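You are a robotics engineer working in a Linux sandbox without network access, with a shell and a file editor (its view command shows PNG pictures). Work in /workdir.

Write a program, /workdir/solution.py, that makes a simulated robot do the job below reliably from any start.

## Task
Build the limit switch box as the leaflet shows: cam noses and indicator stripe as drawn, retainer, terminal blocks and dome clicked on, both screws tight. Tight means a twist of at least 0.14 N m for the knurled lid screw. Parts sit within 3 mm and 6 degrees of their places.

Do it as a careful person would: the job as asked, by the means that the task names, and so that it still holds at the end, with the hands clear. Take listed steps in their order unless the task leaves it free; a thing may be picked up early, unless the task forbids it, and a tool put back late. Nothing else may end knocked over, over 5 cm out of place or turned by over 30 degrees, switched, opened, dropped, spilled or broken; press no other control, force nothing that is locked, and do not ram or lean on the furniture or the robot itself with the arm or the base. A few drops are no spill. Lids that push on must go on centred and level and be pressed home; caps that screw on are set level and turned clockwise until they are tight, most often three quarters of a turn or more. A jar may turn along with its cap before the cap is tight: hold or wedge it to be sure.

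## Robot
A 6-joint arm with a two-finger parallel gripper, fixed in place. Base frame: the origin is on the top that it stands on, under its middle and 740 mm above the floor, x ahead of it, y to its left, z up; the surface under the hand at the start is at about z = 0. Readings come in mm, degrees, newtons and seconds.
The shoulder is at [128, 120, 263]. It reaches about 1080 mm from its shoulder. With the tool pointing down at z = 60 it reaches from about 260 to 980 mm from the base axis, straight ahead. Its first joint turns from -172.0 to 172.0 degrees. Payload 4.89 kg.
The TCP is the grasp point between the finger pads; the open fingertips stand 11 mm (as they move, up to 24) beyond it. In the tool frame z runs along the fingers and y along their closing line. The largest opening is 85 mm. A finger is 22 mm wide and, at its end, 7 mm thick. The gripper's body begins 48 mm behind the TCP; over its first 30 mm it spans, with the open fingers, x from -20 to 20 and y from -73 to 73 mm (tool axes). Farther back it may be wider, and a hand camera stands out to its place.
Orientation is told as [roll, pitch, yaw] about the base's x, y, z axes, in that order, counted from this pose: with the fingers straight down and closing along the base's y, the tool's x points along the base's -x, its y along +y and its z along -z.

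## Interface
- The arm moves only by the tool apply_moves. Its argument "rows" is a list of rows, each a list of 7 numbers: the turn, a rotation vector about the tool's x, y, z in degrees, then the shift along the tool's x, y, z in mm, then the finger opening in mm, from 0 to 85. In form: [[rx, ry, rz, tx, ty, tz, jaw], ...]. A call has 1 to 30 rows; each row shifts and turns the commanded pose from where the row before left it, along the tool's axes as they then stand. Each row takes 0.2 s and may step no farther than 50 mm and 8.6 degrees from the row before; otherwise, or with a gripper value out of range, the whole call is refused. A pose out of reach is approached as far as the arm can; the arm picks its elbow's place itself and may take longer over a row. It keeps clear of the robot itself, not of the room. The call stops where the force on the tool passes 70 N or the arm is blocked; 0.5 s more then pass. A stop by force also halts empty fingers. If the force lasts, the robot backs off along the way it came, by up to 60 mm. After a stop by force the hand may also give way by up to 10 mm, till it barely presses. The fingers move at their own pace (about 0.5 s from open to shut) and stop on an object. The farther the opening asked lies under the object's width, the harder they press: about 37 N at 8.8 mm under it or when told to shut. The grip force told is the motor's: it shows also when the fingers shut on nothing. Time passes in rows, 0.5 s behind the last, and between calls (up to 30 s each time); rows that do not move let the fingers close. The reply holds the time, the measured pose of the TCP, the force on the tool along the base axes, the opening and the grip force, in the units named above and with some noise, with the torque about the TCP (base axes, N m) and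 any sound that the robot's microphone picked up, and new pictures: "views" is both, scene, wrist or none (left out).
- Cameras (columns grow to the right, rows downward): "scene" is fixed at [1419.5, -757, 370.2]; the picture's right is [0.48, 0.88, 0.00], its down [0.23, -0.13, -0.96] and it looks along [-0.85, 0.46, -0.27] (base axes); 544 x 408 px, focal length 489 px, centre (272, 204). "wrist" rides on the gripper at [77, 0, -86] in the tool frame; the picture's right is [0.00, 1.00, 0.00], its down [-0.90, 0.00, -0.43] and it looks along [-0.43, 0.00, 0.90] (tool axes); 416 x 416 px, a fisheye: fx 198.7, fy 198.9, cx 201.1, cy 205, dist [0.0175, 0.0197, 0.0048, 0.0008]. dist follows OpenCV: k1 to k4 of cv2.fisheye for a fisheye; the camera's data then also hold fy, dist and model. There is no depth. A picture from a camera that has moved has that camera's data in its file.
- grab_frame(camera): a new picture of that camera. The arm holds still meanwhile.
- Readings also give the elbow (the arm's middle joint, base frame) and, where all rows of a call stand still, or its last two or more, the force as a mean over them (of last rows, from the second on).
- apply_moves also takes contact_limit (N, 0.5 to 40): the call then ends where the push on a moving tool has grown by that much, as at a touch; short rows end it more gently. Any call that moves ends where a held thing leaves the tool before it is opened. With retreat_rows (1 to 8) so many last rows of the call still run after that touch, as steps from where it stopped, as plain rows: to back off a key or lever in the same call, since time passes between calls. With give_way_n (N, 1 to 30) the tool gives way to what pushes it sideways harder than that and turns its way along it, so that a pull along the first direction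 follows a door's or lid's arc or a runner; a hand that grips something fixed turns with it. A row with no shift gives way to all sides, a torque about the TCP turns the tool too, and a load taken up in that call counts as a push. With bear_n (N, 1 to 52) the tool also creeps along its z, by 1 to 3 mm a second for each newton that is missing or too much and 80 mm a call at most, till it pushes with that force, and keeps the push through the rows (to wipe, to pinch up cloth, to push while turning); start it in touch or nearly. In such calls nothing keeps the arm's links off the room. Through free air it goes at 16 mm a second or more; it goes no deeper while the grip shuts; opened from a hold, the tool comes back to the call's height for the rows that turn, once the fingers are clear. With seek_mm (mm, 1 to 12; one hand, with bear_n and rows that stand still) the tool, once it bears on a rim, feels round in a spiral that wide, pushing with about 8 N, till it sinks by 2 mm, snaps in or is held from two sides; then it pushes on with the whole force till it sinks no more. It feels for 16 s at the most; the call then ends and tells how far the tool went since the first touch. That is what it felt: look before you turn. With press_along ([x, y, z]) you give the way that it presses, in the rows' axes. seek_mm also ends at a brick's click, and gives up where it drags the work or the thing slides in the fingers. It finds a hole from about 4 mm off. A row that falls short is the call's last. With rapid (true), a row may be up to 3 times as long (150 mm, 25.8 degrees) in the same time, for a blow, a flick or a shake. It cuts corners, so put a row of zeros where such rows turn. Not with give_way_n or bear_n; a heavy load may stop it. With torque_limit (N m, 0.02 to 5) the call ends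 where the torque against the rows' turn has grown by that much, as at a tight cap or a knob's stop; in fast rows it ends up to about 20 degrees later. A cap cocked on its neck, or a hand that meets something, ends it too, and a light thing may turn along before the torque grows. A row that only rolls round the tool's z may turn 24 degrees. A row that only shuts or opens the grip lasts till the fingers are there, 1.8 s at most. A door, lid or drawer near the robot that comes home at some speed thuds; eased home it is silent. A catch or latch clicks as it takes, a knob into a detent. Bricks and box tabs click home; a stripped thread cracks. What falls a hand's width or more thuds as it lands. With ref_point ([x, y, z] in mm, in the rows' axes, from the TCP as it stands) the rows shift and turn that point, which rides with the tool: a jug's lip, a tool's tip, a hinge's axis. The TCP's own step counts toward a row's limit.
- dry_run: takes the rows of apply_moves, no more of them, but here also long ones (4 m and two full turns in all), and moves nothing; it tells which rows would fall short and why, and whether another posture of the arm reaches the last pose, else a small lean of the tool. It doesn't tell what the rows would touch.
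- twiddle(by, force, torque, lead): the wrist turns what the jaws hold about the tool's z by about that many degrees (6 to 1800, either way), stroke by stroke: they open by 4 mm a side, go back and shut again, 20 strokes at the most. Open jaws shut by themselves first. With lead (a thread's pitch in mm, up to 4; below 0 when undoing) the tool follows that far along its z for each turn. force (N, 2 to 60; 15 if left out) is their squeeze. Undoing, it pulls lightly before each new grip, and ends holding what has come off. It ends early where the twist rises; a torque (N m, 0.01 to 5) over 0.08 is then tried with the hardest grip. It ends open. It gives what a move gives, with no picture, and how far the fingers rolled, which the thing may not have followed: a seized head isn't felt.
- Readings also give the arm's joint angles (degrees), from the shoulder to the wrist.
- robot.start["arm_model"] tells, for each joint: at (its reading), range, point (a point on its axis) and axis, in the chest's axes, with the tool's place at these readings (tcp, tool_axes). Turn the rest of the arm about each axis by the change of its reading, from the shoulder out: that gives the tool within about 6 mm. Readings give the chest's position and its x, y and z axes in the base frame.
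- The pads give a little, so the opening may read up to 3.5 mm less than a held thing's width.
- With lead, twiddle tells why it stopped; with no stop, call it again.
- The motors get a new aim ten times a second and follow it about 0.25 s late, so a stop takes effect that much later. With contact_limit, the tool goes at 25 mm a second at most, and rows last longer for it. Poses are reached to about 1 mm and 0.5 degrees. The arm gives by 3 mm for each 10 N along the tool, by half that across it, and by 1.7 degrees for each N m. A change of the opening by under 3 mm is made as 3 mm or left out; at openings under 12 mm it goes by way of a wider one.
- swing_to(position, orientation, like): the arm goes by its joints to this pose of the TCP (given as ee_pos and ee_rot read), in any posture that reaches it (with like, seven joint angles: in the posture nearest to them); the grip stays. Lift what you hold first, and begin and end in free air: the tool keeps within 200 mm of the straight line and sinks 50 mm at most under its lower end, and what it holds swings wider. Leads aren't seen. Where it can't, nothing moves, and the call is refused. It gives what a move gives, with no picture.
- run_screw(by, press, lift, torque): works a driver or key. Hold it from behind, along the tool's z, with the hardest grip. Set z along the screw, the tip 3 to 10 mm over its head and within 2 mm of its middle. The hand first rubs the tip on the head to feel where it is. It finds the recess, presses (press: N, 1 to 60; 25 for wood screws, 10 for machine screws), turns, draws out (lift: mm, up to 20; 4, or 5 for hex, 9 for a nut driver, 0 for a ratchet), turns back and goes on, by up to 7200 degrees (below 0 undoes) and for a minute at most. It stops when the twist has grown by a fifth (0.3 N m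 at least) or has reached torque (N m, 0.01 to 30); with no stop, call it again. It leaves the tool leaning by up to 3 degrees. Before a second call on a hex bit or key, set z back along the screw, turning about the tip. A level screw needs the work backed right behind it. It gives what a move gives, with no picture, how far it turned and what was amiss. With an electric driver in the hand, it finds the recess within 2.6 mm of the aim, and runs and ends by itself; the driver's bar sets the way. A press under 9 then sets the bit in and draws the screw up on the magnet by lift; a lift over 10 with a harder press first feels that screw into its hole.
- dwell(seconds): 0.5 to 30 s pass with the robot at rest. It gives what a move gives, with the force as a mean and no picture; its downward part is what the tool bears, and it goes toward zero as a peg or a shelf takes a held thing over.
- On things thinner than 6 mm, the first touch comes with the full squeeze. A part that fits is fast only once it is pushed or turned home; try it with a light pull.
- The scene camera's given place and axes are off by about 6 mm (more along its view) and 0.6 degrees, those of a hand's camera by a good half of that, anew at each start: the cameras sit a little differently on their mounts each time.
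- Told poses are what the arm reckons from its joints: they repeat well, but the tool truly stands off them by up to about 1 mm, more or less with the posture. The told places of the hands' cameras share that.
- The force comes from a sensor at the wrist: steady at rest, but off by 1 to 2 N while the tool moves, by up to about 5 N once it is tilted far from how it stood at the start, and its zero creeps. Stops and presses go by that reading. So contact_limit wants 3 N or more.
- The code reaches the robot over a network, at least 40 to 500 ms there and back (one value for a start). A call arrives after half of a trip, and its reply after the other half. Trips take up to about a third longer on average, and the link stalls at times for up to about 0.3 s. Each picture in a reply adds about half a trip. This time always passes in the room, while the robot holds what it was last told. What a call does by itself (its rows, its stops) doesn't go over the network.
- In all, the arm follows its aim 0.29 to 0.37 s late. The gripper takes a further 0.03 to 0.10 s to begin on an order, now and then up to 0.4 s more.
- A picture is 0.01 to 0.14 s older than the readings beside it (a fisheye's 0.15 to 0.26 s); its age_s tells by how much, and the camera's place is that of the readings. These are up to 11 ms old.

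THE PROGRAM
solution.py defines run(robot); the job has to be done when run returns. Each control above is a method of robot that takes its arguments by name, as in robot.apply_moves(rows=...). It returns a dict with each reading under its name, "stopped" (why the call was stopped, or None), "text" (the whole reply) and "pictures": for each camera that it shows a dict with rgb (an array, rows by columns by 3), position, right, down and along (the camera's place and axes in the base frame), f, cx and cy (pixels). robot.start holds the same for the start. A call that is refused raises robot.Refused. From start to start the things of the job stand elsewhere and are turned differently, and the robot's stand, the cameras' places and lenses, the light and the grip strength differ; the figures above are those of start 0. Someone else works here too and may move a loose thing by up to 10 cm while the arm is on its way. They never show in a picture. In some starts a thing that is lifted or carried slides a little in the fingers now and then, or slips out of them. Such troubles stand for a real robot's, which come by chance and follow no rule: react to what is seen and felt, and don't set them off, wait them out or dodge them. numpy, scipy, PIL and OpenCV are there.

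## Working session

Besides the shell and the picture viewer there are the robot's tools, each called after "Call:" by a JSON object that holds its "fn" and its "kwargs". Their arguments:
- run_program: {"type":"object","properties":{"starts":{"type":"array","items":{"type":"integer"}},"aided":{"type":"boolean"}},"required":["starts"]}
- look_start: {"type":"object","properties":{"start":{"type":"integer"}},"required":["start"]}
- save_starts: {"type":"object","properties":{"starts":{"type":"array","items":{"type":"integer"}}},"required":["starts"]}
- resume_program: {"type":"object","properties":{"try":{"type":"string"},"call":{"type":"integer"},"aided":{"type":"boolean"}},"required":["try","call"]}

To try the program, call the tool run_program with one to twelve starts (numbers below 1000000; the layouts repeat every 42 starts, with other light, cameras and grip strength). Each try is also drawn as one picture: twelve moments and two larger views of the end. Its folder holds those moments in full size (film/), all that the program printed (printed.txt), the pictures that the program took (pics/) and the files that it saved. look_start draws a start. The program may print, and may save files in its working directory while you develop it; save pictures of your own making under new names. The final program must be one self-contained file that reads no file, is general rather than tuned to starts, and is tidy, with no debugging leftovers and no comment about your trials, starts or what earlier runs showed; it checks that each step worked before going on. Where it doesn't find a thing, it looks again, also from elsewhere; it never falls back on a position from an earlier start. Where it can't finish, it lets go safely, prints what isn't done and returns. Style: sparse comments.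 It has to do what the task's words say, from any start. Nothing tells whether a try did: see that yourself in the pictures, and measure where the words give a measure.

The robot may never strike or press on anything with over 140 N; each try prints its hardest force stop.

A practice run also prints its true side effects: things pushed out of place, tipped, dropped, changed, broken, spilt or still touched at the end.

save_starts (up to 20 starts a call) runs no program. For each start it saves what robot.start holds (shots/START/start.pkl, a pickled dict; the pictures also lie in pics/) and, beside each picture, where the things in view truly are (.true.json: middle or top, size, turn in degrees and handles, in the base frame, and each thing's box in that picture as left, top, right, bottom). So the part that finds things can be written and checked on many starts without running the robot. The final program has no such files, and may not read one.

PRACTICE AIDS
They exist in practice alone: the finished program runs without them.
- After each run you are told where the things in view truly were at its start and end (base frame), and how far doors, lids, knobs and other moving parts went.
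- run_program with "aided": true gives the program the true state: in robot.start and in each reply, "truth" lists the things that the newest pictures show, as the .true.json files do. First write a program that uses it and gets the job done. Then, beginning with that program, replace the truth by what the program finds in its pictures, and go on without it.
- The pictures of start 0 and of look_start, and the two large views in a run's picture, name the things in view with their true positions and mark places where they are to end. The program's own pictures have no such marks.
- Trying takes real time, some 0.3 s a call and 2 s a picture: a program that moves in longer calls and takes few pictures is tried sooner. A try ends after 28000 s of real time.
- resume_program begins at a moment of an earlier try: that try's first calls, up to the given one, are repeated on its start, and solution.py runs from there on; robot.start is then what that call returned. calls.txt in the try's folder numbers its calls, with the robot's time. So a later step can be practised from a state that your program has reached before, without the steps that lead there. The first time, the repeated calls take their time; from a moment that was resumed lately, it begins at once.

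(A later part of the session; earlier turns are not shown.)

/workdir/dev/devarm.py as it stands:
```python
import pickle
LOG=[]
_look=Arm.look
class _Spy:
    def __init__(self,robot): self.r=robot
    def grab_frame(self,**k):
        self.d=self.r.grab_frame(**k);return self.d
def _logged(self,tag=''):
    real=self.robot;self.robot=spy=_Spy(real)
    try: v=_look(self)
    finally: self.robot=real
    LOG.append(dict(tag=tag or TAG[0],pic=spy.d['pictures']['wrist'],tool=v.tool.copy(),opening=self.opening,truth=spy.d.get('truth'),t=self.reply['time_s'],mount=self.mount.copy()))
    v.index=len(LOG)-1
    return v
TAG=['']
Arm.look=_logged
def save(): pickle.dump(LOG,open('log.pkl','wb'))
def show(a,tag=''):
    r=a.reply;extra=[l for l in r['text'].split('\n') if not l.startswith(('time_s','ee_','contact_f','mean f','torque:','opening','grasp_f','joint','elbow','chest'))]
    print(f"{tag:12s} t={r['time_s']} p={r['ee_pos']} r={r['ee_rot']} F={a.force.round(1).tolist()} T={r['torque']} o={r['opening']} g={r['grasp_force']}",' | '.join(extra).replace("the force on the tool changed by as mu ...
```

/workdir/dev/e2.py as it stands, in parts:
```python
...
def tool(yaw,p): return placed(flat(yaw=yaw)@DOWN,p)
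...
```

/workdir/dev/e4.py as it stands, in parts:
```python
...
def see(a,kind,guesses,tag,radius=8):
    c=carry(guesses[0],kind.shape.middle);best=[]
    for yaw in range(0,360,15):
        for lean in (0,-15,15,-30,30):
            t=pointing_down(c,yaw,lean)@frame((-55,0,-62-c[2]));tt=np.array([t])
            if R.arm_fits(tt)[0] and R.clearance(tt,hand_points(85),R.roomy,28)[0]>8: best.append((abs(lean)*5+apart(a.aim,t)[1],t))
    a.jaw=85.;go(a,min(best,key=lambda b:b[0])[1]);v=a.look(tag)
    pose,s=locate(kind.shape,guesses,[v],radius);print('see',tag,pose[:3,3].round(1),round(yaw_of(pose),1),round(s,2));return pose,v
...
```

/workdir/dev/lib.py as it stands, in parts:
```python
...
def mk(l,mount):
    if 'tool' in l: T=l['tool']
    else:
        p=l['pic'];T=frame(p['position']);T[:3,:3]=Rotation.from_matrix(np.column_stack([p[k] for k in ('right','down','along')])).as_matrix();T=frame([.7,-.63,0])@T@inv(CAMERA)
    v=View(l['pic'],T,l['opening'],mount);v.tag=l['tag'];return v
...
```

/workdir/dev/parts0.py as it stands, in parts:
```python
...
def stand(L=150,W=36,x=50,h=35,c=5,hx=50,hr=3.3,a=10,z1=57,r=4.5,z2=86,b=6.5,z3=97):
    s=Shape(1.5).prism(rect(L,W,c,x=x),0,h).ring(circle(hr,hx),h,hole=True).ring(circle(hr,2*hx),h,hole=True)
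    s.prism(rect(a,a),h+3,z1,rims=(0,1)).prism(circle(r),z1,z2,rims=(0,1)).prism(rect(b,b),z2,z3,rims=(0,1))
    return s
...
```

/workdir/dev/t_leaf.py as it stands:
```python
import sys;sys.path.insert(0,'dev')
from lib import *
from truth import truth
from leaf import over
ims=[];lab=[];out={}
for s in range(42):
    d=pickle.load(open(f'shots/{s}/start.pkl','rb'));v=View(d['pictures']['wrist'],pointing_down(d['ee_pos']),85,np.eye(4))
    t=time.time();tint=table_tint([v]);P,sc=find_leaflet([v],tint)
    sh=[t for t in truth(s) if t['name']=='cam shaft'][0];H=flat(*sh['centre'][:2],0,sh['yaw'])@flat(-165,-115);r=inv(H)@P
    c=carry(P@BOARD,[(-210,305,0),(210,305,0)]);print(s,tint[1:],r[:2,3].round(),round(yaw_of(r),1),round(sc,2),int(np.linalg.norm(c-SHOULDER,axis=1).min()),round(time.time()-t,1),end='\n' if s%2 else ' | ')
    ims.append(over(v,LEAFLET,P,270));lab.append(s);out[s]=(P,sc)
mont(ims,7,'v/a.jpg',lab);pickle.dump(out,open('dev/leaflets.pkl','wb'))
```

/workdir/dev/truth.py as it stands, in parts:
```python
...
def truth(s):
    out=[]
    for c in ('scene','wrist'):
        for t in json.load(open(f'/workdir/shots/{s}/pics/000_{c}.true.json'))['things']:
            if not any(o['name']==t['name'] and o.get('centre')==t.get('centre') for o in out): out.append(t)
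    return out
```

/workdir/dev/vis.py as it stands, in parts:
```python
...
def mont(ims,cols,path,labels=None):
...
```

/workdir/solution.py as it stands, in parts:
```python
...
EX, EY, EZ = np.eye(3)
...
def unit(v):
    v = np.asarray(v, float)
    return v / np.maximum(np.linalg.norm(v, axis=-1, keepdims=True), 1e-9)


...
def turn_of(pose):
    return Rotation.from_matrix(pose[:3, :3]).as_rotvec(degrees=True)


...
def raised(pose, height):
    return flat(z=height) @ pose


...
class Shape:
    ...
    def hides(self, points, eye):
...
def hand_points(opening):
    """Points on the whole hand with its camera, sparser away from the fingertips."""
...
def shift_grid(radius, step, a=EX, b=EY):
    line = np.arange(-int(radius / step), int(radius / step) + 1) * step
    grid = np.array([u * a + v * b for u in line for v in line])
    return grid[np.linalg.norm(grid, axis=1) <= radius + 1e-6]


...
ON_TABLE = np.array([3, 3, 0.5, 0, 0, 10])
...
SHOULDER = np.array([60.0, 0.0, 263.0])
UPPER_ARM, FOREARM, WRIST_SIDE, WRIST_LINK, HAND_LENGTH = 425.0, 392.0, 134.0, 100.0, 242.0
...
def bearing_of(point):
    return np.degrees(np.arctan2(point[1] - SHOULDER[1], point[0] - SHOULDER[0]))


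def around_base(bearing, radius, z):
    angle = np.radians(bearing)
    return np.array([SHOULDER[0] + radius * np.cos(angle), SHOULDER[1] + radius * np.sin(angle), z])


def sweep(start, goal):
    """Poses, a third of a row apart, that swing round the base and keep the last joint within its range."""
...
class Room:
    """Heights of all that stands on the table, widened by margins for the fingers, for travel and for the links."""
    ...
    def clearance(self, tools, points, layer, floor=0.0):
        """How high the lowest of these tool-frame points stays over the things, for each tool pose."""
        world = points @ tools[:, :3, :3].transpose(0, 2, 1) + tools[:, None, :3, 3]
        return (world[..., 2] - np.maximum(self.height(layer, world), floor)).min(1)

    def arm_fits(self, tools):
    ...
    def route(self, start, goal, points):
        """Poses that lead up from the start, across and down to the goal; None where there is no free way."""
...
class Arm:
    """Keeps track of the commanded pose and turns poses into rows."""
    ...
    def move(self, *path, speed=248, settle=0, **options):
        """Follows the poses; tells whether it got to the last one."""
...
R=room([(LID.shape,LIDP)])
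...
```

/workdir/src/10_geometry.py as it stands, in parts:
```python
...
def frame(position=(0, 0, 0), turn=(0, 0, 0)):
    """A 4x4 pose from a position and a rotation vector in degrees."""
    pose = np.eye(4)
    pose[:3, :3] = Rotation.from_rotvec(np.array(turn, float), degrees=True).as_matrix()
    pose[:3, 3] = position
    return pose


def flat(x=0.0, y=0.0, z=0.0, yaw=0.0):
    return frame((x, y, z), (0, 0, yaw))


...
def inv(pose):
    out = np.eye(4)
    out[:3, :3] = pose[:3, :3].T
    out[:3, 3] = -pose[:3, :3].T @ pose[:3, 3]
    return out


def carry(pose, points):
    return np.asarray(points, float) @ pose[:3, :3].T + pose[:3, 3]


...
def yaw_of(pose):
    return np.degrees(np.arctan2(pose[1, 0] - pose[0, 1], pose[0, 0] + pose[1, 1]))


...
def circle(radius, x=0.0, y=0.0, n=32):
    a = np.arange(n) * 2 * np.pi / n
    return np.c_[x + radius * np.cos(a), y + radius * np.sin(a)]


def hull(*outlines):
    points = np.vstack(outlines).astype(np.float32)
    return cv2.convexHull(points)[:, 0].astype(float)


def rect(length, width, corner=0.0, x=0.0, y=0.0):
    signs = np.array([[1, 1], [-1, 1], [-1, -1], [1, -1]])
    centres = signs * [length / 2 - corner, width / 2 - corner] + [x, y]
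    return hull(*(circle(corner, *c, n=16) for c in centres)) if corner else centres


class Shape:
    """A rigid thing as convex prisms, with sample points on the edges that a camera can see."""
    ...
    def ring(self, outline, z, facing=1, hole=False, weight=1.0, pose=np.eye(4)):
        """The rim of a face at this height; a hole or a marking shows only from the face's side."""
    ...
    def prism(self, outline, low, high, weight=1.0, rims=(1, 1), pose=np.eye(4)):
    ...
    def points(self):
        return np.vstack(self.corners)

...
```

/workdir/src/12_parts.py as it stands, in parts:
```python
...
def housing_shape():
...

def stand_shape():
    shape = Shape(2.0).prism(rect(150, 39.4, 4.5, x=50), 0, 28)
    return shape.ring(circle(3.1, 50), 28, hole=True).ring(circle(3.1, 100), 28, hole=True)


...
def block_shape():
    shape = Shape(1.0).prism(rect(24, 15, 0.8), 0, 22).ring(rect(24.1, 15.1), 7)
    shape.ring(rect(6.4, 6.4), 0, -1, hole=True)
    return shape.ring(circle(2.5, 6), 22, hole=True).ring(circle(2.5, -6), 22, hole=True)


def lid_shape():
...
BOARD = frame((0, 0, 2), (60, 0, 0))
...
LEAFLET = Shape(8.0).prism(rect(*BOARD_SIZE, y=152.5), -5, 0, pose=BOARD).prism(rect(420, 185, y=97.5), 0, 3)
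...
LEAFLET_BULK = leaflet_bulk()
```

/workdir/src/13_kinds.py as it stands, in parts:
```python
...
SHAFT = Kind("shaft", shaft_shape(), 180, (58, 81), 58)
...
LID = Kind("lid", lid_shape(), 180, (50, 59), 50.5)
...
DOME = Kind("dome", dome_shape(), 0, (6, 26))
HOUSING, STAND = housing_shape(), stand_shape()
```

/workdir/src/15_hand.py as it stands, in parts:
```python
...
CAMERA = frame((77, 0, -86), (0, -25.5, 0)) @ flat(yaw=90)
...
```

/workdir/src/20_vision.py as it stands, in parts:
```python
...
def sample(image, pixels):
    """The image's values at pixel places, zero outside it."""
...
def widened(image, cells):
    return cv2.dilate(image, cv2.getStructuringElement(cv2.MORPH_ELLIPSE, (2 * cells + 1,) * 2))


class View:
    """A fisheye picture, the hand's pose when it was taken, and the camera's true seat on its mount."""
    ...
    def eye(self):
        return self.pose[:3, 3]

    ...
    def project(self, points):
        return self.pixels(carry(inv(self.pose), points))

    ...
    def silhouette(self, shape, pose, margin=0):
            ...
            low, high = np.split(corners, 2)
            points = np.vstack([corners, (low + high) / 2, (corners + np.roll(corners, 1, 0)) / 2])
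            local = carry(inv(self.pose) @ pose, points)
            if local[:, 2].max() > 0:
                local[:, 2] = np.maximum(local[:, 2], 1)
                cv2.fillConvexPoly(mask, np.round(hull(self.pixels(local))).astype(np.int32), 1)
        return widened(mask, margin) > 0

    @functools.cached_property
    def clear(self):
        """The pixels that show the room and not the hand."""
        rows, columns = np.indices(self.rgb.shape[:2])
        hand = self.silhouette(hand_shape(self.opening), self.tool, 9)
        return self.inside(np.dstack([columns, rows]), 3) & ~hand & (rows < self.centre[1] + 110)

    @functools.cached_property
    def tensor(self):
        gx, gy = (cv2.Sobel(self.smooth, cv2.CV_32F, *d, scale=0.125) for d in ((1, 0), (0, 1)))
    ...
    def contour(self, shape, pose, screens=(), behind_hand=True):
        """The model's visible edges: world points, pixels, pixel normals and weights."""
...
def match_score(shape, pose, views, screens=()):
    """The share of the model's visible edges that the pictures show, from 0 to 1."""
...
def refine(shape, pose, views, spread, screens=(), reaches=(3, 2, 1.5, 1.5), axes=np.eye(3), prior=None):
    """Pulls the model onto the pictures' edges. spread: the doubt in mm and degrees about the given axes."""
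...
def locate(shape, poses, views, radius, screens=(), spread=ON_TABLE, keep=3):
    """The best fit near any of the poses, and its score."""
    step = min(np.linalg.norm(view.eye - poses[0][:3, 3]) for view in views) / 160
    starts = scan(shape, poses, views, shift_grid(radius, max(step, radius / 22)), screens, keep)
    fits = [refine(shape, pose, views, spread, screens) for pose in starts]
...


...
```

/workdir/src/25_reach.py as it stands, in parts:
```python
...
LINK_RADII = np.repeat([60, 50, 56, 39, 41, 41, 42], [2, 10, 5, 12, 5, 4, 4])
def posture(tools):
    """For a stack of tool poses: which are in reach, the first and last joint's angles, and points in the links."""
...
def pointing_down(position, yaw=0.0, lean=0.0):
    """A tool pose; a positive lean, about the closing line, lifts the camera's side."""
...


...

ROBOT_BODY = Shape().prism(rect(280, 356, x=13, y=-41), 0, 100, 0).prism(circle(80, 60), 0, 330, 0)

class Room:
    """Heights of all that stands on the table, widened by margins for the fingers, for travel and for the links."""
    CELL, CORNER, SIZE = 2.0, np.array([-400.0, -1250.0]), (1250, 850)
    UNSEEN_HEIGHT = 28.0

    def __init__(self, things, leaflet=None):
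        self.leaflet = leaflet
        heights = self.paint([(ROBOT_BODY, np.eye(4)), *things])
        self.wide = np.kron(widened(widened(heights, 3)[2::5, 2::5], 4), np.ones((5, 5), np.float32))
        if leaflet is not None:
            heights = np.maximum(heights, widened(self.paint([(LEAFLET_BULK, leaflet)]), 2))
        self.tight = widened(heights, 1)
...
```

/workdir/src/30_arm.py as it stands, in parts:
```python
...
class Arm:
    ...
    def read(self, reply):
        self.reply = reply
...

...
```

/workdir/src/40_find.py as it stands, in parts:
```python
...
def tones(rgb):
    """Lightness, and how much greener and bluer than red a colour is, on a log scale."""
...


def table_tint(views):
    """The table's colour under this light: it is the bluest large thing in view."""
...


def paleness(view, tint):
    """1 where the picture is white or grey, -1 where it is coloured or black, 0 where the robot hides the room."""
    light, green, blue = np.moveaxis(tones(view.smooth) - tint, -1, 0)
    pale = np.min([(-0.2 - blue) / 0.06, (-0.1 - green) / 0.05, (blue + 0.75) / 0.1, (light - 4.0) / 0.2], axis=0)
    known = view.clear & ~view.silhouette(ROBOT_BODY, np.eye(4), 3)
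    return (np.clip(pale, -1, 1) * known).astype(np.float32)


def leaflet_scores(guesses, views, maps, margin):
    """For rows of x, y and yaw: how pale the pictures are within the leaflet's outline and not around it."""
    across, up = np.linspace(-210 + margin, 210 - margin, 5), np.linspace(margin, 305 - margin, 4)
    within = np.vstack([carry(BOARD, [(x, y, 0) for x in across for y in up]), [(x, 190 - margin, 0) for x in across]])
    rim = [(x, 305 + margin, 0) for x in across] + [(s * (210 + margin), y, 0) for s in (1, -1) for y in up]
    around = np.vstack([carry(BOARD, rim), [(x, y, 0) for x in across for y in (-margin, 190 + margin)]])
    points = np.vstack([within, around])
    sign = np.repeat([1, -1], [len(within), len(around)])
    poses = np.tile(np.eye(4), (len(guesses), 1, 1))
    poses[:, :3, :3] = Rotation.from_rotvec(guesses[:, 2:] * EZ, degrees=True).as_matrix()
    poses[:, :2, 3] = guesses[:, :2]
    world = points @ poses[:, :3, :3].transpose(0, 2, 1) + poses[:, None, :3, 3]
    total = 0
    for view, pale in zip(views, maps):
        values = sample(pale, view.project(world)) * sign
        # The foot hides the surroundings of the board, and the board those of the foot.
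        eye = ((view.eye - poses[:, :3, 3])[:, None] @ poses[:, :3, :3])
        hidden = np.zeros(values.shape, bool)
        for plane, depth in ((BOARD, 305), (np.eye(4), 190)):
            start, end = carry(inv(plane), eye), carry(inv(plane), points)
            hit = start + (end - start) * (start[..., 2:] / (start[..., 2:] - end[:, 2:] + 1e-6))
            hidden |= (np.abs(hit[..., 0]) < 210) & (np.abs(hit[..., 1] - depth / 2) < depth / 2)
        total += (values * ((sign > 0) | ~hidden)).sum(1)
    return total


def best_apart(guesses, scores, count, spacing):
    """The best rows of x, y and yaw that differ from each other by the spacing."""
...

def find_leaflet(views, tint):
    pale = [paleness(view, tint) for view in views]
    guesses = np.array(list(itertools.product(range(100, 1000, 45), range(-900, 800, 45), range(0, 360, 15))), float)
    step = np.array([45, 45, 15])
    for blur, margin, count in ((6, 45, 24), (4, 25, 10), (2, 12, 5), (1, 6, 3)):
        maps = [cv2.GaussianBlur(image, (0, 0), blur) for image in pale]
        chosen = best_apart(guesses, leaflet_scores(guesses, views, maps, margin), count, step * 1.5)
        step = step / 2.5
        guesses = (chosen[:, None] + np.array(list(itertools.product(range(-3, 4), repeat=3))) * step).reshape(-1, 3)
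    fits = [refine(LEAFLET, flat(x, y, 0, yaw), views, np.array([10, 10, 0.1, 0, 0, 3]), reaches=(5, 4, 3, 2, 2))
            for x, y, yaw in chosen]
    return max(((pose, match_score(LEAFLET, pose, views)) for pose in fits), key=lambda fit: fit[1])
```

View /workdir/v/a.jpg

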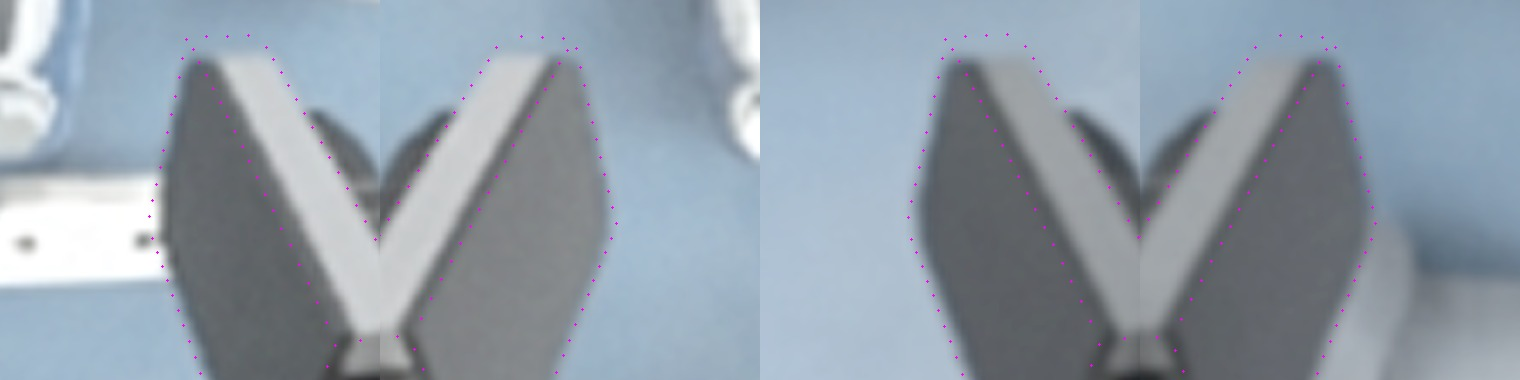

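```bash
cd /workdir; python3 - <<'E'
p='src/40_find.py';s=open(p).read()
i=s.index('def paleness(');j=s.index('def leaflet_scores(')
s=s[:i]+'''def open_view(view, things=()):
    """The pixels in which neither the robot nor any of these things hides the table."""
    hidden = view.silhouette(ROBOT_BODY, np.eye(4), 2).astype(np.uint8)
    for link, radius in zip(posture(view.tool[None])[3][0, :17], LINK_RADII):
        hidden |= view.ball(link, radius + 15)
    for shape, pose in things:
        hidden |= view.silhouette(shape, pose, 2)
    return view.clear & (hidden == 0)


def blueness(colours, tint):
    """1 where the tones are the table's, 0 where they are not."""
    _, green, blue = np.moveaxis(colours - tint, -1, 0)
    return np.clip(np.minimum((blue + 0.6 * tint[2]) / 0.06, (0.2 - np.abs(green)) / 0.05), 0, 1)


def paleness(view, tint):
    """1 where the picture is white or grey, -1 where it shows the table, and a little under 0 for other colours."""
    colours = tones(view.smooth)
    light, green, blue = np.moveaxis(colours - tint, -1, 0)
    pale = np.min([(-0.2 - blue) / 0.06, (-0.1 - green) / 0.05, (blue + 0.75) / 0.1, (light - 4.0) / 0.2], axis=0)
    return np.clip(pale, -0.2 - 0.8 * blueness(colours, tint), 1).astype(np.float32)


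'''+s[j:]
i=s.index('def find_leaflet(')
s=s[:i]+'''def find_leaflet(views, tint):
    """The leaflet's pose, and a score that is over 0.5 where it is plain to see."""
    pale = [paleness(view, tint) * open_view(view) for view in views]
    guesses = np.array(list(itertools.product(range(100, 1000, 45), range(-900, 800, 45), range(0, 360, 15))), float)
    step = np.array([45, 45, 15])
    for blur, margin, count in ((6, 45, 24), (4, 25, 10), (2, 12, 5), (1, 6, 3)):
        maps = [cv2.GaussianBlur(image, (0, 0), blur) for image in pale]
        chosen = best_apart(guesses, leaflet_scores(guesses, views, maps, margin), count, step * 1.5)
        step = step / 2.5
        guesses = (chosen[:, None] + np.array(list(itertools.product(range(-3, 4), repeat=3))) * step).reshape(-1, 3)
    fits = []
    for (x, y, yaw), fill in zip(chosen, leaflet_scores(chosen, views, maps, margin) / len(views)):
        pose = refine(LEAFLET, flat(x, y, 0, yaw), views, np.array([10, 10, 0.1, 0, 0, 3]), reaches=(5, 4, 3, 2, 2))
        fits.append((pose, match_score(LEAFLET, pose, views) * np.clip(fill / 15, 0, 1)))
    return max(fits, key=lambda fit: fit[1])


# ---------------------------------------------------------------- the table seen from above

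GROUND_CELL = 2.5
GROUND = np.dstack(np.meshgrid(np.arange(-100, 1200, GROUND_CELL), np.arange(-1100, 900, GROUND_CELL), 6.0))


def sight(eye, points):
    """How well a camera shows these places on the table: 1 when straight down from 400 mm."""
    distance = np.linalg.norm(eye - points, axis=-1)
    steep = (eye[2] - points[..., 2]) / distance
    return np.minimum((steep * 400 / distance) ** 2, 1.5) * (steep > 0.5)


def from_above(views, images, things):
    """The mean of the views' images at each place of the table, and how well that place was seen."""
    total, seen = 0, np.zeros(GROUND.shape[:2])
    for view, image in zip(views, images):
        pixels = view.project(GROUND)
        weight = sight(view.eye, GROUND) * (sample(open_view(view, things).astype(np.float32), pixels) > 0.99)
        total = total + sample(image.astype(np.float32), pixels).reshape(*weight.shape, -1) * weight[..., None]
        seen += weight
    return total / (seen[..., None] + 0.01), seen


def patches(mask):
    count, labels = cv2.connectedComponents(mask.astype(np.uint8))
    return [labels == label for label in range(1, count)]


def pale_patches(views, tint, things):
    """The poses of large, pale, oblong patches, with x along their length."""
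    pale = from_above(views, [paleness(view, tint) for view in views], things)[0][..., 0]
    found = []
    for patch in patches(cv2.morphologyEx((pale > 0.4).astype(np.uint8), cv2.MORPH_OPEN, np.ones((7, 7)))):
        middle, size, angle = cv2.minAreaRect(GROUND[patch][:, :2].astype(np.float32))
        rim = pale[(widened(patch.astype(np.uint8), 12) > 0) & ~patch]
        if 100 < max(size) < 230 and 22 < min(size) < 150 and (rim < -0.5).mean() > 0.15:
            found.append(flat(*middle, 0, angle + 90 * (size[1] > size[0])))
    return found


def contrast(view, tint):
    """Per pixel: the tones less those of the surroundings, how far they stand out, and whether that is the table."""
    ground = tones(cv2.medianBlur(view.rgb.astype(np.uint8), int(8000 / view.eye[2]) * 2 + 1).astype(np.float32))
    difference = tones(view.smooth) - ground
    strength = np.clip(np.linalg.norm(difference * [2.5, 6, 6], axis=2), 0, 1)
    return np.dstack([difference, strength, blueness(ground, tint)])


def small_spots(views, tint, things):
    """The outline and colour of each small thing on the table, and how well each place was seen."""
    image, seen = from_above(views, [contrast(view, tint) for view in views], things)
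    found = []
    for patch in patches(cv2.morphologyEx((image[..., 3] > 0.62).astype(np.uint8), cv2.MORPH_OPEN, np.ones((2, 2)))):
        if 18 < patch.sum() < 900 and image[patch, 4].mean() > 0.5:
            outline, difference = hull(GROUND[patch][:, :2]), image[patch, :3]
            size = np.linalg.norm(difference, axis=1)
            if np.ptp(outline, axis=0).max() < 120:
                found.append((outline, difference[size > np.percentile(size, 60)].mean(0)))
    return found, seen
'''
open(p,'w').write(s)

p='src/20_vision.py';s=open(p).read()
s=s.replace('''    @functools.cached_property
    def clear(self):''','''    def ball(self, centre, radius):
        mask = np.zeros(self.rgb.shape[:2], np.uint8)
        local = carry(inv(self.pose), centre)
        size = self.focal[0] * np.arcsin(min(1, radius / np.linalg.norm(local)))
        return cv2.circle(mask, np.round(self.pixels(local)).astype(int).tolist(), int(size), 1, -1)

    def would_show(self, tool, points):
        """Which points a picture with the hand at this other pose would show."""
        pixels = self.pixels(carry(inv(tool @ CAMERA @ self.mount), points))
        return sample(self.clear.astype(np.float32), pixels) > 0.99

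    @functools.cached_property
    def clear(self):''')
open(p,'w').write(s)

p='src/25_reach.py';s=open(p).read()
s=s.replace("ROBOT_BODY = Shape().prism(rect(280, 356, x=13, y=-41), 0, 100, 0).prism(circle(80, 60), 0, 330, 0)",
"ROBOT_BODY = (Shape().prism(rect(280, 356, x=13, y=-41), 68, 100, 0).prism(circle(80, 60), 100, 330, 0)\n              .prism(circle(120), 0, 68, 0))")
s=s.replace("UNSEEN_HEIGHT = 28.0","UNSEEN_HEIGHT = 45.0")
open(p,'w').write(s)

p='src/12_parts.py';s=open(p).read()
s=s.replace('''    shape.ring(rect(6.4, 6.4), 0, -1, hole=True)
    return shape.ring(circle(2.5, 6)''','''    shape.ring(rect(6.4, 6.4), 0, -1, hole=True)
    for side in (1, -1):
        shape.ring(rect(6, 6), 12, hole=True, weight=1.5, pose=frame((0, 0, 13), (0, side * 90, 0)))
    return shape.ring(circle(2.5, 6)''')
open(p,'w').write(s)
E
sed -i "s/print(s,tint\[1:\].*$/print(s,P[:2,3].round(),round(yaw_of(P)),round(sc,2),end='\\\\n' if s%4==3 else ' | ')/; s/;pickle.dump(out.*$//" dev/t_leaf.py; time python3 dev/t_leaf.py
cat > /tmp/t.py <<'E'
exec(open('/workdir/dev/lib.py').read())
from truth import truth
LF=pickle.load(open('dev/leaflets.pkl','rb'))
for s in (14,16):
    L=pickle.load(open(f'runs/010_start{s}/log.pkl','rb'));V=[mk(l,np.eye(4)) for l in L if l['tag']=='survey']
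    tint=table_tint(V);t0=time.time();things=[(LEAFLET_BULK,LF[s][0])]
    for P in pale_patches(V,tint,things):
        near=sorted(V,key=lambda v:np.linalg.norm(v.eye-P[:3,3]))[:3];out=[]
        for name,sh in (('H',HOUSING),('L',LID.shape),('S',STAND)):
            G=[P@flat(yaw=y)@frame(-sh.middle*[1,1,0]) for y in (0,-5,5,180,175,185)]
            out.append((*locate(sh,G,near,22,things[:0]),name,sh))
        print(P[:2,3].round(),[(o[2],round(o[1],2),o[0][:2,3].round(),round(yaw_of(o[0]))) for o in out]);b=max(out,key=lambda o:o[1]);things.append((b[3],b[0]))
    print(time.time()-t0)
    S,_=small_spots(V,tint,things);T=truth(s)
    for o,c in S:
        m=(o.min(0)+o.max(0))/2;t=min(T,key=lambda t:np.linalg.norm(t['centre'][:2]-m));d=np.linalg.norm(t['centre'][:2]-m)
        print('  ',m.round(),np.ptp(o,axis=0),c,t['name'] if d<25 else '-',round(d))
    print(time.time()-t0)
E
python3 /tmp/t.py
```

```text
0 [549. -83.] -3 0.74 | 1 [ 396. -140.] 2 0.56 | 2 [ 410. -123.] -8 0.58 | 3 [593. -23.] 43 0.15
4 [ 488. -143.] -1 0.75 | 5 [596. -90.] -2 0.79 | 6 [475. -92.] -2 0.74 | 7 [ 541. -142.] -5 0.43
8 [378.  36.] -106 0.1 | 9 [495. 307.] 50 0.7 | 10 [394. 278.] 45 0.86 | 11 [451. -90.] -3 0.66
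12 [ 468. -136.] 0 0.76 | 13 [ 494. -708.] 135 0.36 | 14 [ 472. -178.] -1 0.72 | 15 [ 544. -128.] 4 0.55
16 [ 525. -441.] -99 0.79 | 17 [ 467. -182.] 4 0.7 | 18 [542. -84.] 1 0.71 | 19 [589. -67.] 2 0.75
20 [426. -89.] -4 0.58 | 21 [308. 286.] 44 0.78 | 22 [499. 193.] 40 0.7 | 23 [468. -69.] -11 0.47
24 [810. -68.] -46 0.48 | 25 [734.  81.] 124 0.14 | 26 [488.  34.] -180 0.48 | 27 [ 559. -143.] 0 0.71
28 [ 227. -750.] 180 0.44 | 29 [ 474. -125.] 5 0.49 | 30 [ 404. -137.] -4 0.59 | 31 [567. -53.] 2 0.91
32 [ 451. -132.] -7 0.83 | 33 [ 582. -105.] 4 0.7 | 34 [ 376. -145.] 7 0.68 | 35 [ 486. -111.] 0 0.76
36 [434. -95.] -1 0.75 | 37 [ 610. -140.] -3 0.77 | 38 [674.  42.] -37 0.82 | 39 [ 294. -797.] -180 0.51
40 [ 538. -137.] -2 0.63 | 41 [ 451. -203.] 49 0.13 | [ 295. -282.] [('H', np.float64(0.19), array([ 300., -284.]), -174), ('L', np.float64(0.7), array([ 294., -282.]), -176), ('S', np.float64(0.27), array([ 241., -310.]), 5)]
[ 551. -272.] [('H', np.float64(0.61), array([ 548., -272.]), 0), ('L', np.float64(0.37), array([ 545., -272.]), 178), ('S', np.float64(0.3), array([ 586., -294.]), 175)]
[ 765. -159.] [('H', np.float64(0.14), array([ 773., -147.]), 1), ('L', np.float64(0.17), array([ 771., -167.]), 180), ('S', np.float64(0.62), array([ 713., -157.]), -1)]
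[731. -38.] [('H', np.float64(0.14), array([722., -43.]), -136), ('L', np.float64(0.16), array([710., -35.]), 44), ('S', np.float64(0.13), array([705., -82.]), 44)]
6.284446477890015
   [ 190. -698.] [85. 10.] [ 0.04 -0.05 -0.12] - 256
   [1194. -614.] [ 7.5 87.5] [-0.78  0.13 -0.04] - 392
   [ 420. -582.] [40. 40.] [-0.54 -0.19 -0.31] microswitch 4
   [ 708. -504.] [30.  32.5] [-0.37  0.44 -0.01] green cam 2
   [ 560. -482.] [55. 55.] [ 0.06 -0.14 -0.24] knurled lid screw 6
   [ 450. -461.] [45.  42.5] [ 0.21 -0.11 -0.21] - 85
   [1015. -479.] [25.  12.5] [ 0.06 -0.05 -0.1 ] - 181
   [ 525. -419.] [30.  27.5] [-0.2  -0.26 -0.8 ] shaft bush 2
   [ 496. -365.] [32.5 35. ] [ 0.05 -0.14 -0.25] grey terminal block 3
   [ 729. -356.] [32.5 37.5] [-0.16  0.14  0.46] blue terminal block 1
   [ 431. -330.] [27.5 45. ] [ 0.54 -0.18 -0.33] switch insulator 3
   [ 822. -315.] [40. 45.] [ 0.03 -0.21 -0.88] indicator drum 0
   [ 942. -315.] [35. 35.] [-0.29 -0.73 -0.84] red cam 2
   [ 220. -306.] [10.  12.5] [-0.39 -0.01 -0.02] - 51
   [ 735. -280.] [40. 40.] [-0.56 -0.18 -0.3 ] microswitch 1
   [ 198. -264.] [50.  52.5] [ 0.01 -0.63 -1.06] switch retainer 10
   [ 372. -252.] [10. 15.] [-0.31 -0.01 -0.01] - 82
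   [ 920. -220.] [25. 25.] [-0.77 -0.1  -0.17] cam spacer 0
   [ 322. -220.] [40. 15.] [-0.32  0.    0.  ] - 67
   [ 571. -202.] [32.5  5. ] [-0.29  0.02  0.04] - 151
   [ 780. -186.] [40.   2.5] [-0.05  0.1   0.11] - 72
   [575.  36.] [35.  22.5] [-0.1   0.03  0.13] - 212
   [790.  65.] [65. 20.] [ 0.24 -0.12 -0.22] - 43
7.372225761413574
[ 444. -718.] [('H', np.float64(0.12), array([ 432., -722.]), -90), ('L', np.float64(0.15), array([ 460., -708.]), -98), ('S', np.float64(0.49), array([ 444., -665.]), -90)]
[ 327. -504.] [('H', np.float64(0.54), array([ 328., -500.]), -90), ('L', np.float64(0.35), array([ 331., -503.]), 90), ('S', np.float64(0.29), array([ 343., -438.]), -90)]
[ 132. -418.] [('H', np.float64(0.22), array([ 127., -414.]), -2), ('L', np.float64(0.68), array([ 130., -414.]), -2), ('S', np.float64(0.22), array([  78., -438.]), -2)]
4.653310298919678
   [ 354. -916.] [37.5 72.5] [ 0.19 -0.17 -0.29] knurled lid screw 4
   [ -99. -878.] [ 2.5 90. ] [ 0.11 -0.04 -0.09] - 276
   [ 538. -858.] [60. 45.] [ 0.14 -0.16 -0.28] knurled lid screw 6
   [ 345. -836.] [35.  32.5] [-0.07 -0.28 -0.8 ] shaft bush 3
   [ 280. -809.] [35.  32.5] [ 0.11 -0.17 -0.29] grey terminal block 3
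   [ 512. -732.] [75. 85.] [ 0.12 -0.18 -0.75] indicator drum 13
   [ 198. -751.] [25.  22.5] [-0.74 -0.12 -0.2 ] cam spacer 4
   [ 414. -729.] [ 7.5 62.5] [-0.06  0.1   0.11] - 71
   [ 138. -729.] [30.  32.5] [-0.34  0.49  0.  ] green cam 4
   [ 809. -666.] [ 32.5 112.5] [-0.24  0.06 -0.1 ] - 292
   [ 282. -669.] [40.  37.5] [-0.04  0.16  0.55] blue terminal block 3
   [ 141. -652.] [42.5 40. ] [ 0.19 -0.23 -1.03] yellow terminal block 5
   [ 196. -516.] [32.5 37.5] [-0.2  -0.86 -1.  ] red cam 4
   [ -99. -514.] [ 2.5 32.5] [ 0.01 -0.05 -0.1 ] - 252
   [ 169. -478.] [22.5 10. ] [-0.21  0.03  0.05] - 51
   [ 314. -345.] [42.5 25. ] [ 0.52 -0.19 -0.33] switch insulator 2
   [ -85. -271.] [15.  52.5] [0.03 0.08 0.09] - 261
   [ 454. -271.] [47.5 47.5] [ 0.36 -0.12 -0.23] - 122
   [ 229. -256.] [42.5 37.5] [ 0.07 -0.61 -1.05] switch retainer 3
   [ 345. -212.] [40. 40.] [-0.44 -0.17 -0.28] microswitch 2
   [224. -56.] [27.5 37.5] [-0.69 -0.19 -0.35] microswitch 11
5.667969465255737
real	0m17.633s
user	0m15.846s
sys	0m1.698s
```

```bash
cd /workdir; cat > /tmp/t.py <<'E'
exec(open('/workdir/dev/lib.py').read())
ims=[]
for s in (13,26,28,39,7):
    d=pickle.load(open(f'shots/{s}/start.pkl','rb'));v=View(d['pictures']['wrist'],pointing_down(d['ee_pos']),85,np.eye(4))
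    tint=table_tint([v]);P,sc=find_leaflet([v],tint)
    im=v.rgb.astype(np.uint8).copy()
    for p in v.contour(LEAFLET,P)[1]: cv2.circle(im,(int(p[0]),int(p[1])),1,(255,0,255),-1)
    ims.append(np.vstack([im[:320],np.dstack([(paleness(v,tint)*open_view(v)+1)*127]*3)[:320]])[::1])
mont([cv2.resize(i.astype(np.uint8),None,fx=.75,fy=.75) for i in ims],5,'v/a.jpg')
E
python3 /tmp/t.py
```

```text
(no output)
```

View /workdir/v/a.jpg

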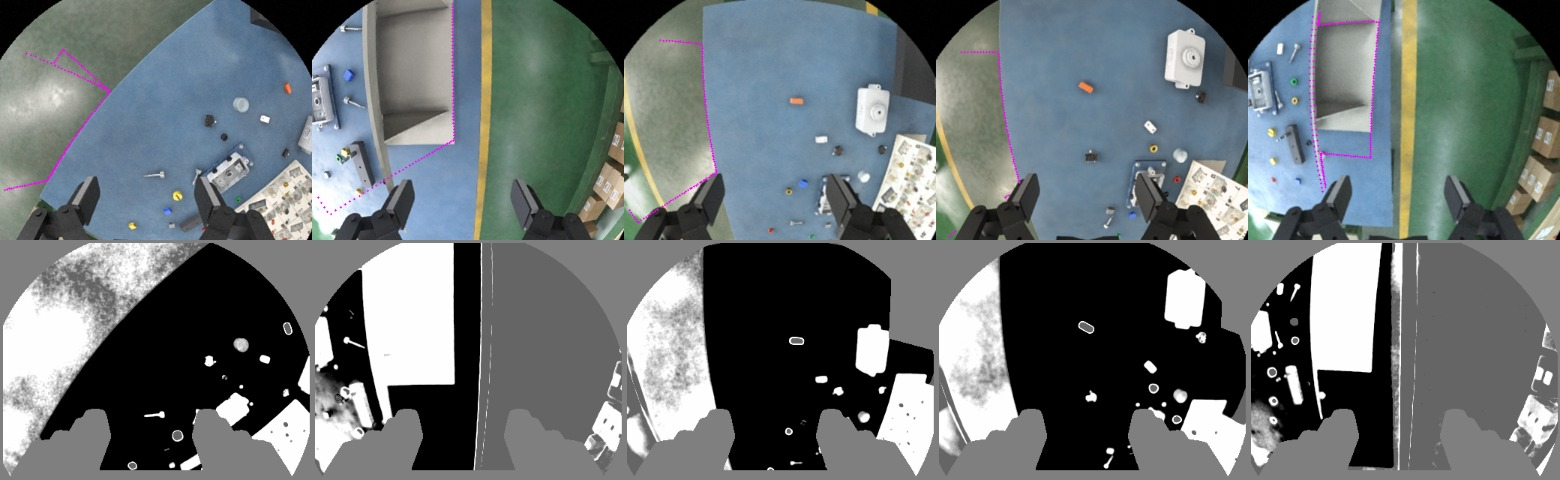

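```bash
cd /workdir; python3 - <<'E'
p='src/40_find.py';s=open(p).read()
i=s.index('def contrast(')
s=s[:i]+'''def contrast(view, tint, things):
    """Per pixel: the tones less those of the surroundings, how far they stand out, and whether that is the table."""
    size = int(8000 / view.eye[2]) * 2 + 1
    shown = open_view(view, things)[..., None].astype(np.float32)
    spread = cv2.blur(np.dstack([view.rgb * shown, shown]), (2 * size,) * 2)
    filled = np.where(shown > 0, view.rgb, spread[..., :3] / (spread[..., 3:] + 1e-4))
    ground = tones(cv2.medianBlur(filled.astype(np.uint8), size).astype(np.float32))
    difference = tones(view.smooth) - ground
    # Shadows darken the table without changing its hue.
    weighted = difference * [2.5, 6, 6]
    weighted[..., 0] *= np.where(weighted[..., 0] < 0, 0.4, 1)
    return np.dstack([difference, np.minimum(np.linalg.norm(weighted, axis=2), 1), blueness(ground, tint)])


def small_spots(views, tint, things):
    """The outline and colour of each small thing on the table, and how well each place was seen."""
    image, seen = from_above(views, [contrast(view, tint, things) for view in views], things)
    found = []
    for patch in patches(cv2.morphologyEx((image[..., 3] > 0.62).astype(np.uint8), cv2.MORPH_OPEN, np.ones((3, 3)))):
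        if 18 < patch.sum() < 900 and image[patch, 4].mean() > 0.5:
            outline, difference = hull(GROUND[patch][:, :2]), image[patch, :3]
            size = np.linalg.norm(difference, axis=1)
            if np.ptp(outline, axis=0).max() < 120:
                found.append((outline, difference[size > np.percentile(size, 60)].mean(0)))
    return found, seen
'''
s=s.replace("(-0.1 - green) / 0.05, (blue + 0.75) / 0.1, (light - 4.0) / 0.2], axis=0)","(0.4 * blue - green) / 0.04, (blue + 0.75) / 0.1, light / 0.2 - 20], axis=0)")
open(p,'w').write(s)
E
cat > src/45_bench.py <<'E'


# ---------------------------------------------------------------- the bench

class Stuck(Exception):
    """The job can't go on."""


@dataclasses.dataclass(eq=False)
class Thing:
    """Something on the table; its kind is None until it has been seen from close by."""
    shape: Shape
    pose: np.ndarray
    kind: Kind = None
    colour: np.ndarray = None
    fixed: bool = False

    @property
    def middle(self):
        return carry(self.pose, self.shape.middle)


def places_within(pose, length, width, step=25):
    """Places on the table, within the arm's reach, that fill a rectangle about the pose."""
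    x, y = np.meshgrid(np.arange(-length / 2, length / 2 + 1, step), np.arange(-width / 2, width / 2 + 1, step))
    places = carry(pose, np.c_[x.ravel(), y.ravel(), np.full(x.size, 6.0)])
    return places[(np.linalg.norm((places - SHOULDER)[:, :2], axis=1) < 1090) & (places[:, 0] > -50)]


class Bench:
    """What is known of the things on the table, and the ways to look at them."""

    def __init__(self, arm):
        self.arm = arm
        self.things = []
        self.leaflet = self.box = self.stand = self.tint = self.latest = None

    def solids(self, *without):
        return [(thing.shape, thing.pose) for thing in self.things if thing not in without]

    def large_solids(self, *without):
        large = [thing for thing in self.things if (thing.fixed or thing.kind in (LID, SHAFT)) and thing not in without]
        return [(LEAFLET, self.leaflet), *((thing.shape, thing.pose) for thing in large)]

    def room(self, *without):
        return Room(self.solids(*without), self.leaflet)

    def look(self):
        self.latest = self.arm.look()
        return self.latest

    def view_from(self, tool, room):
        """A picture from this pose with open fingers, or None where no way leads there."""
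        path = room.route(self.arm.aim, tool, hand_points(85))
        if path is None:
            return None
        self.arm.jaw = 85.0
        return self.look() if self.arm.reach(*path) else None

    def shows(self, tool, places, solids):
        eye = (tool @ CAMERA)[:3, 3]
        shown = self.latest.would_show(tool, places)
        for shape, pose in [(ROBOT_BODY, np.eye(4)), *solids]:
            shown &= ~shape.hides(carry(inv(pose), places), carry(inv(pose), eye))
        return shown

    def look_around(self):
        """Finds the leaflet without swinging the base, since the upper arm might strike it."""
        first = posture(self.arm.aim[None])[1][0]
        views = []
        for reach, height, turns in ((520, 490, (0, 120, -120)), (360, 600, (-60, 60, 160))):
            position = around_base(first + np.degrees(np.arcsin(WRIST_SIDE / reach)), reach, height)
            self.arm.move(raised(self.arm.aim, max(0, 400 - self.arm.aim[2, 3])))
            for turn in turns:
                self.arm.reach(*sweep(self.arm.aim, pointing_down(position, first + turn))[3::3])
                views.append(self.look())
            self.tint = table_tint(views)
            self.leaflet, score = find_leaflet(views, self.tint)
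            if score > 0.55:
                break
        if score < 0.3:
            raise Stuck("the leaflet was not found")
        return views

    def survey(self, places, earlier=(), height=315):
        """Takes pictures until these places have been seen well from two sides."""
        room, solids = self.room(), self.large_solids()

        def worth(tool):
            return self.shows(tool, places, solids) * np.minimum(1.4 * sight((tool @ CAMERA)[:3, 3], places), 0.5)

        stands = places.mean(0) + shift_grid(420, 84)
        stands = [spot for spot in stands if np.linalg.norm(places - spot, axis=1).min() < 150]
        tools = np.array([pointing_down((*spot[:2], height), bearing_of(spot) + turn)
                          for spot in stands for turn in (-110, -20, 70)])
        tools = tools[room.arm_fits(tools) & (room.clearance(tools, hand_points(85), room.roomy) > 15)]
        gains = np.array([worth(tool) for tool in tools]).reshape(len(tools), len(places))
        need = np.maximum(1 - sum(worth(view.tool) for view in earlier), np.zeros(len(places)))
        views = list(earlier)
        while len(tools) and len(views) < len(earlier) + 12:
            gain = np.minimum(gains, need).sum(1)
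            if gain.max() < 3:
                break
            best = (gain / (1500 + np.linalg.norm(tools[:, :3, 3] - self.arm.aim[:3, 3], axis=1))).argmax()
            view = self.view_from(tools[best], room)
            if view:
                views.append(view)
                need = np.maximum(need - gains[best], 0)
            gains[np.linalg.norm(tools[:, :3, 3] - tools[best, :3, 3], axis=1) < 1] = 0
        return views

    def find_large(self, views, shapes):
        """The best place for each of these shapes among the large pale patches, where it fits well."""
        found = {}
        for patch in pale_patches(views, self.tint, self.large_solids()):
            near = sorted(views, key=lambda view: -sight(view.eye, patch[:3, 3])
                          * self.shows(view.tool, patch[None, :3, 3], self.large_solids())[0])[:3]
            fits = {shape: locate(shape, [patch @ flat(yaw=yaw) @ frame(-shape.middle * [1, 1, 0])
                                          for yaw in (0, -5, 5, 180, 175, 185)], near, 22, [(LEAFLET, self.leaflet)])
                    for shape in (HOUSING, LOADED_STAND, LID.shape)}
            shape = max(fits, key=lambda shape: fits[shape][1])
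            if shape in shapes and fits[shape][1] > found.get(shape, (None, 0.33))[1]:
                found[shape] = fits[shape]
        return {shape: pose for shape, (pose, _) in found.items()}

    def find_fixtures(self, views):
        """Finds the housing and the stand with the shaft in it; returns all pictures taken so far."""
        for length, width, height in ((600, 350, 315), (1100, 700, 380), (1400, 1000, 330)):
            views = self.survey(places_within(self.leaflet @ flat(y=-width / 2), length, width), views, height)
            self.leaflet = refine(LEAFLET, self.leaflet, views, ON_TABLE, reaches=(5, 3, 2))
            found = self.find_large(views, (HOUSING, LOADED_STAND))
            if len(found) == 2:
                self.box, self.stand = Thing(HOUSING, found[HOUSING]), Thing(STAND, found[LOADED_STAND])
                self.box.fixed = self.stand.fixed = True
                self.things += [self.box, self.stand, Thing(SHAFT.shape, self.stand.pose @ SHAFT_IN_STAND, SHAFT)]
                return views
        raise Stuck("the housing or the shaft's stand was not found")

    def calibrate(self):
        """Looks at the housing from all round, for its exact place and the camera's seat."""
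        room, views = self.room(), []
        middle = self.box.pose[:3, 3]
        for yaw, lean in ((-135, 0), (-45, 0), (45, 0), (135, 0), (70, -22), (-20, 25), (-110, -22)):
            tools = np.array([pointing_down(middle + EZ * height, bearing_of(middle) - 15 + yaw, lean) @ frame((-35, 0, 0))
                              for height in (100, 120, 145, 175)])
            tools = tools[room.arm_fits(tools) & (room.clearance(tools, hand_points(85), room.roomy) > 12)]
            views += filter(None, [self.view_from(tool, room) for tool in tools[:1]])
        if len(views) < 4:
            raise Stuck("the housing can't be seen from enough sides")
        pose, _ = locate(HOUSING, [self.box.pose, self.box.pose @ flat(yaw=180)], views[:4], 8)
        pose = calibrate(HOUSING, pose, views)
        if match_score(HOUSING, pose, views) < 0.45:
            raise Stuck("the housing doesn't look as it should")
        self.box.pose = flat(*pose[:3, 3], yaw_of(pose))

    def take_stock(self, views):
        """Brings the list of loose things up to date where the pictures show the table well."""
        if not any(thing.kind is LID for thing in self.things):
            self.things += [Thing(shape, pose, LID) for shape, pose in self.find_large(views, [LID.shape]).items()]
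        spots, seen = small_spots(views, self.tint, self.large_solids())
        new = []
        for outline, colour in spots:
            middle = (outline.min(0) + outline.max(0)) / 2
            new.append(Thing(Shape().prism(outline - middle, 0, 24, 0), flat(*middle), colour=colour))
        for thing in [thing for thing in self.things if not thing.fixed and thing.kind not in (LID, SHAFT)]:
            same = [spot for spot in new if np.linalg.norm((spot.middle - thing.middle)[:2]) < 12]
            cell = (thing.middle[:2] - GROUND[0, 0, :2]) / GROUND_CELL
            if same and thing.kind:
                new.remove(same[0])
            elif same or sample(seen.astype(np.float32), cell[None])[0] > 0.3:
                self.things.remove(thing)
        self.things += new
E
python3 - <<'E'
p='/workdir/src/12_parts.py';s=open(p).read()
s=s.replace('''def stand_shape():
    shape = Shape(2.0).prism(rect(150, 39.4, 4.5, x=50), 0, 28)
''','''def stand_shape(loaded):
    shape = Shape(2.0).prism(rect(150, 39.4, 4.5, x=50), 0, 28)
    if loaded:
        shape.prism(rect(10, 10), 28, 58, rims=(0, 1)).prism(circle(4.5), 58, 97, rims=(0, 1))
''')
open(p,'w').write(s)
p='/workdir/src/13_kinds.py';s=open(p).read()
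s=s.replace("HOUSING, STAND = housing_shape(), stand_shape()","HOUSING, STAND, LOADED_STAND = housing_shape(), stand_shape(False), stand_shape(True)\nSHAFT_IN_STAND = flat(z=4)")
open(p,'w').write(s)
E
cat > dev/e6.py <<'E'
def run(robot):
  try:
    a=Arm(robot);b=Bench(a);TAG[0]='around';V=b.look_around();print('leaflet',len(V),b.leaflet[:2,3].round(),round(yaw_of(b.leaflet)),round(match_score(LEAFLET,b.leaflet,V),2))
    TAG[0]='survey';V=b.find_fixtures(V);print('box',len(V),b.box.pose[:2,3].round(),round(yaw_of(b.box.pose)),(inv(b.box.pose)@b.stand.pose)[:2,3].round())
    V=b.survey(places_within(b.box.pose,1080,680),V);b.take_stock(V);print('stock',len(V),len(b.things),a.reply['time_s'])
    pickle.dump(dict(leaflet=b.leaflet,box=b.box.pose,stand=b.stand.pose),open('state.pkl','wb'))
    TAG[0]='calib';b.calibrate();print('mount',a.mount[:3,3].round(1),turn_of(a.mount).round(2),b.box.pose[:3,3].round(1),round(yaw_of(b.box.pose),1))
    TAG[0]='leaf';R=b.room()
    for x in (-100,100):
        P=carry(b.leaflet@BOARD,(x,140,0));C=[]
        for yaw in (-90,-60,-120,90,60,120):
          for lean in range(-45,50,15):
            for d in (150,190):
              t=pointing_down(P,yaw_of(b.leaflet)+yaw,lean)@frame((-30,0,86-d));eye=(t@CAMERA)[:3,3];tt=t[None]
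              if R.arm_fits(tt)[0] and R.clearance(tt,hand_points(85),R.roomy,45)[0]>10: C.append((-unit(eye-P)@(b.leaflet@BOARD)[:3,2]+d/600,t))
        for _,t in sorted(C,key=lambda c:c[0])[:3]:
            if b.view_from(t,R): break
  except Stuck as e: print('STUCK',e)
  finally: save()
E
cat src/*.py dev/devarm.py dev/e6.py > solution.py; python3 dev/t_leaf.py
```

```text
0 [549. -83.] -3 0.74 | 1 [ 396. -140.] 2 0.56 | 2 [436.  66.] 172 0.53 | 3 [593. -23.] 43 0.15
4 [ 488. -143.] -1 0.75 | 5 [596. -90.] -2 0.79 | 6 [475. -92.] -2 0.74 | 7 [ 451. -134.] -5 0.61
8 [381.  37.] -106 0.12 | 9 [495. 307.] 50 0.7 | 10 [394. 278.] 45 0.85 | 11 [451. -90.] -3 0.66
12 [ 468. -136.] 0 0.76 | 13 [686. 201.] -153 0.14 | 14 [ 472. -178.] -1 0.72 | 15 [ 544. -128.] 4 0.55
16 [ 525. -441.] -99 0.79 | 17 [ 467. -182.] 4 0.7 | 18 [542. -84.] 1 0.71 | 19 [589. -67.] 2 0.75
20 [426. -89.] -4 0.58 | 21 [308. 286.] 44 0.78 | 22 [499. 193.] 40 0.7 | 23 [467. -69.] -11 0.47
24 [810. -68.] -46 0.45 | 25 [713. -52.] 25 0.17 | 26 [566.  34.] -180 0.5 | 27 [ 559. -143.] 0 0.71
28 [491. -81.] 3 0.85 | 29 [ 474. -125.] 5 0.49 | 30 [ 404. -137.] -4 0.59 | 31 [567. -53.] 2 0.91
32 [ 451. -132.] -7 0.83 | 33 [ 582. -105.] 4 0.7 | 34 [ 376. -145.] 7 0.67 | 35 [ 486. -111.] 0 0.76
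36 [433. -95.] -1 0.75 | 37 [ 610. -140.] -3 0.77 | 38 [674.  42.] -37 0.82 | 39 [ 385. -179.] -101 0.17
40 [ 538. -137.] -2 0.63 | 41 [ 263. -107.] -109 0.11 | 
```

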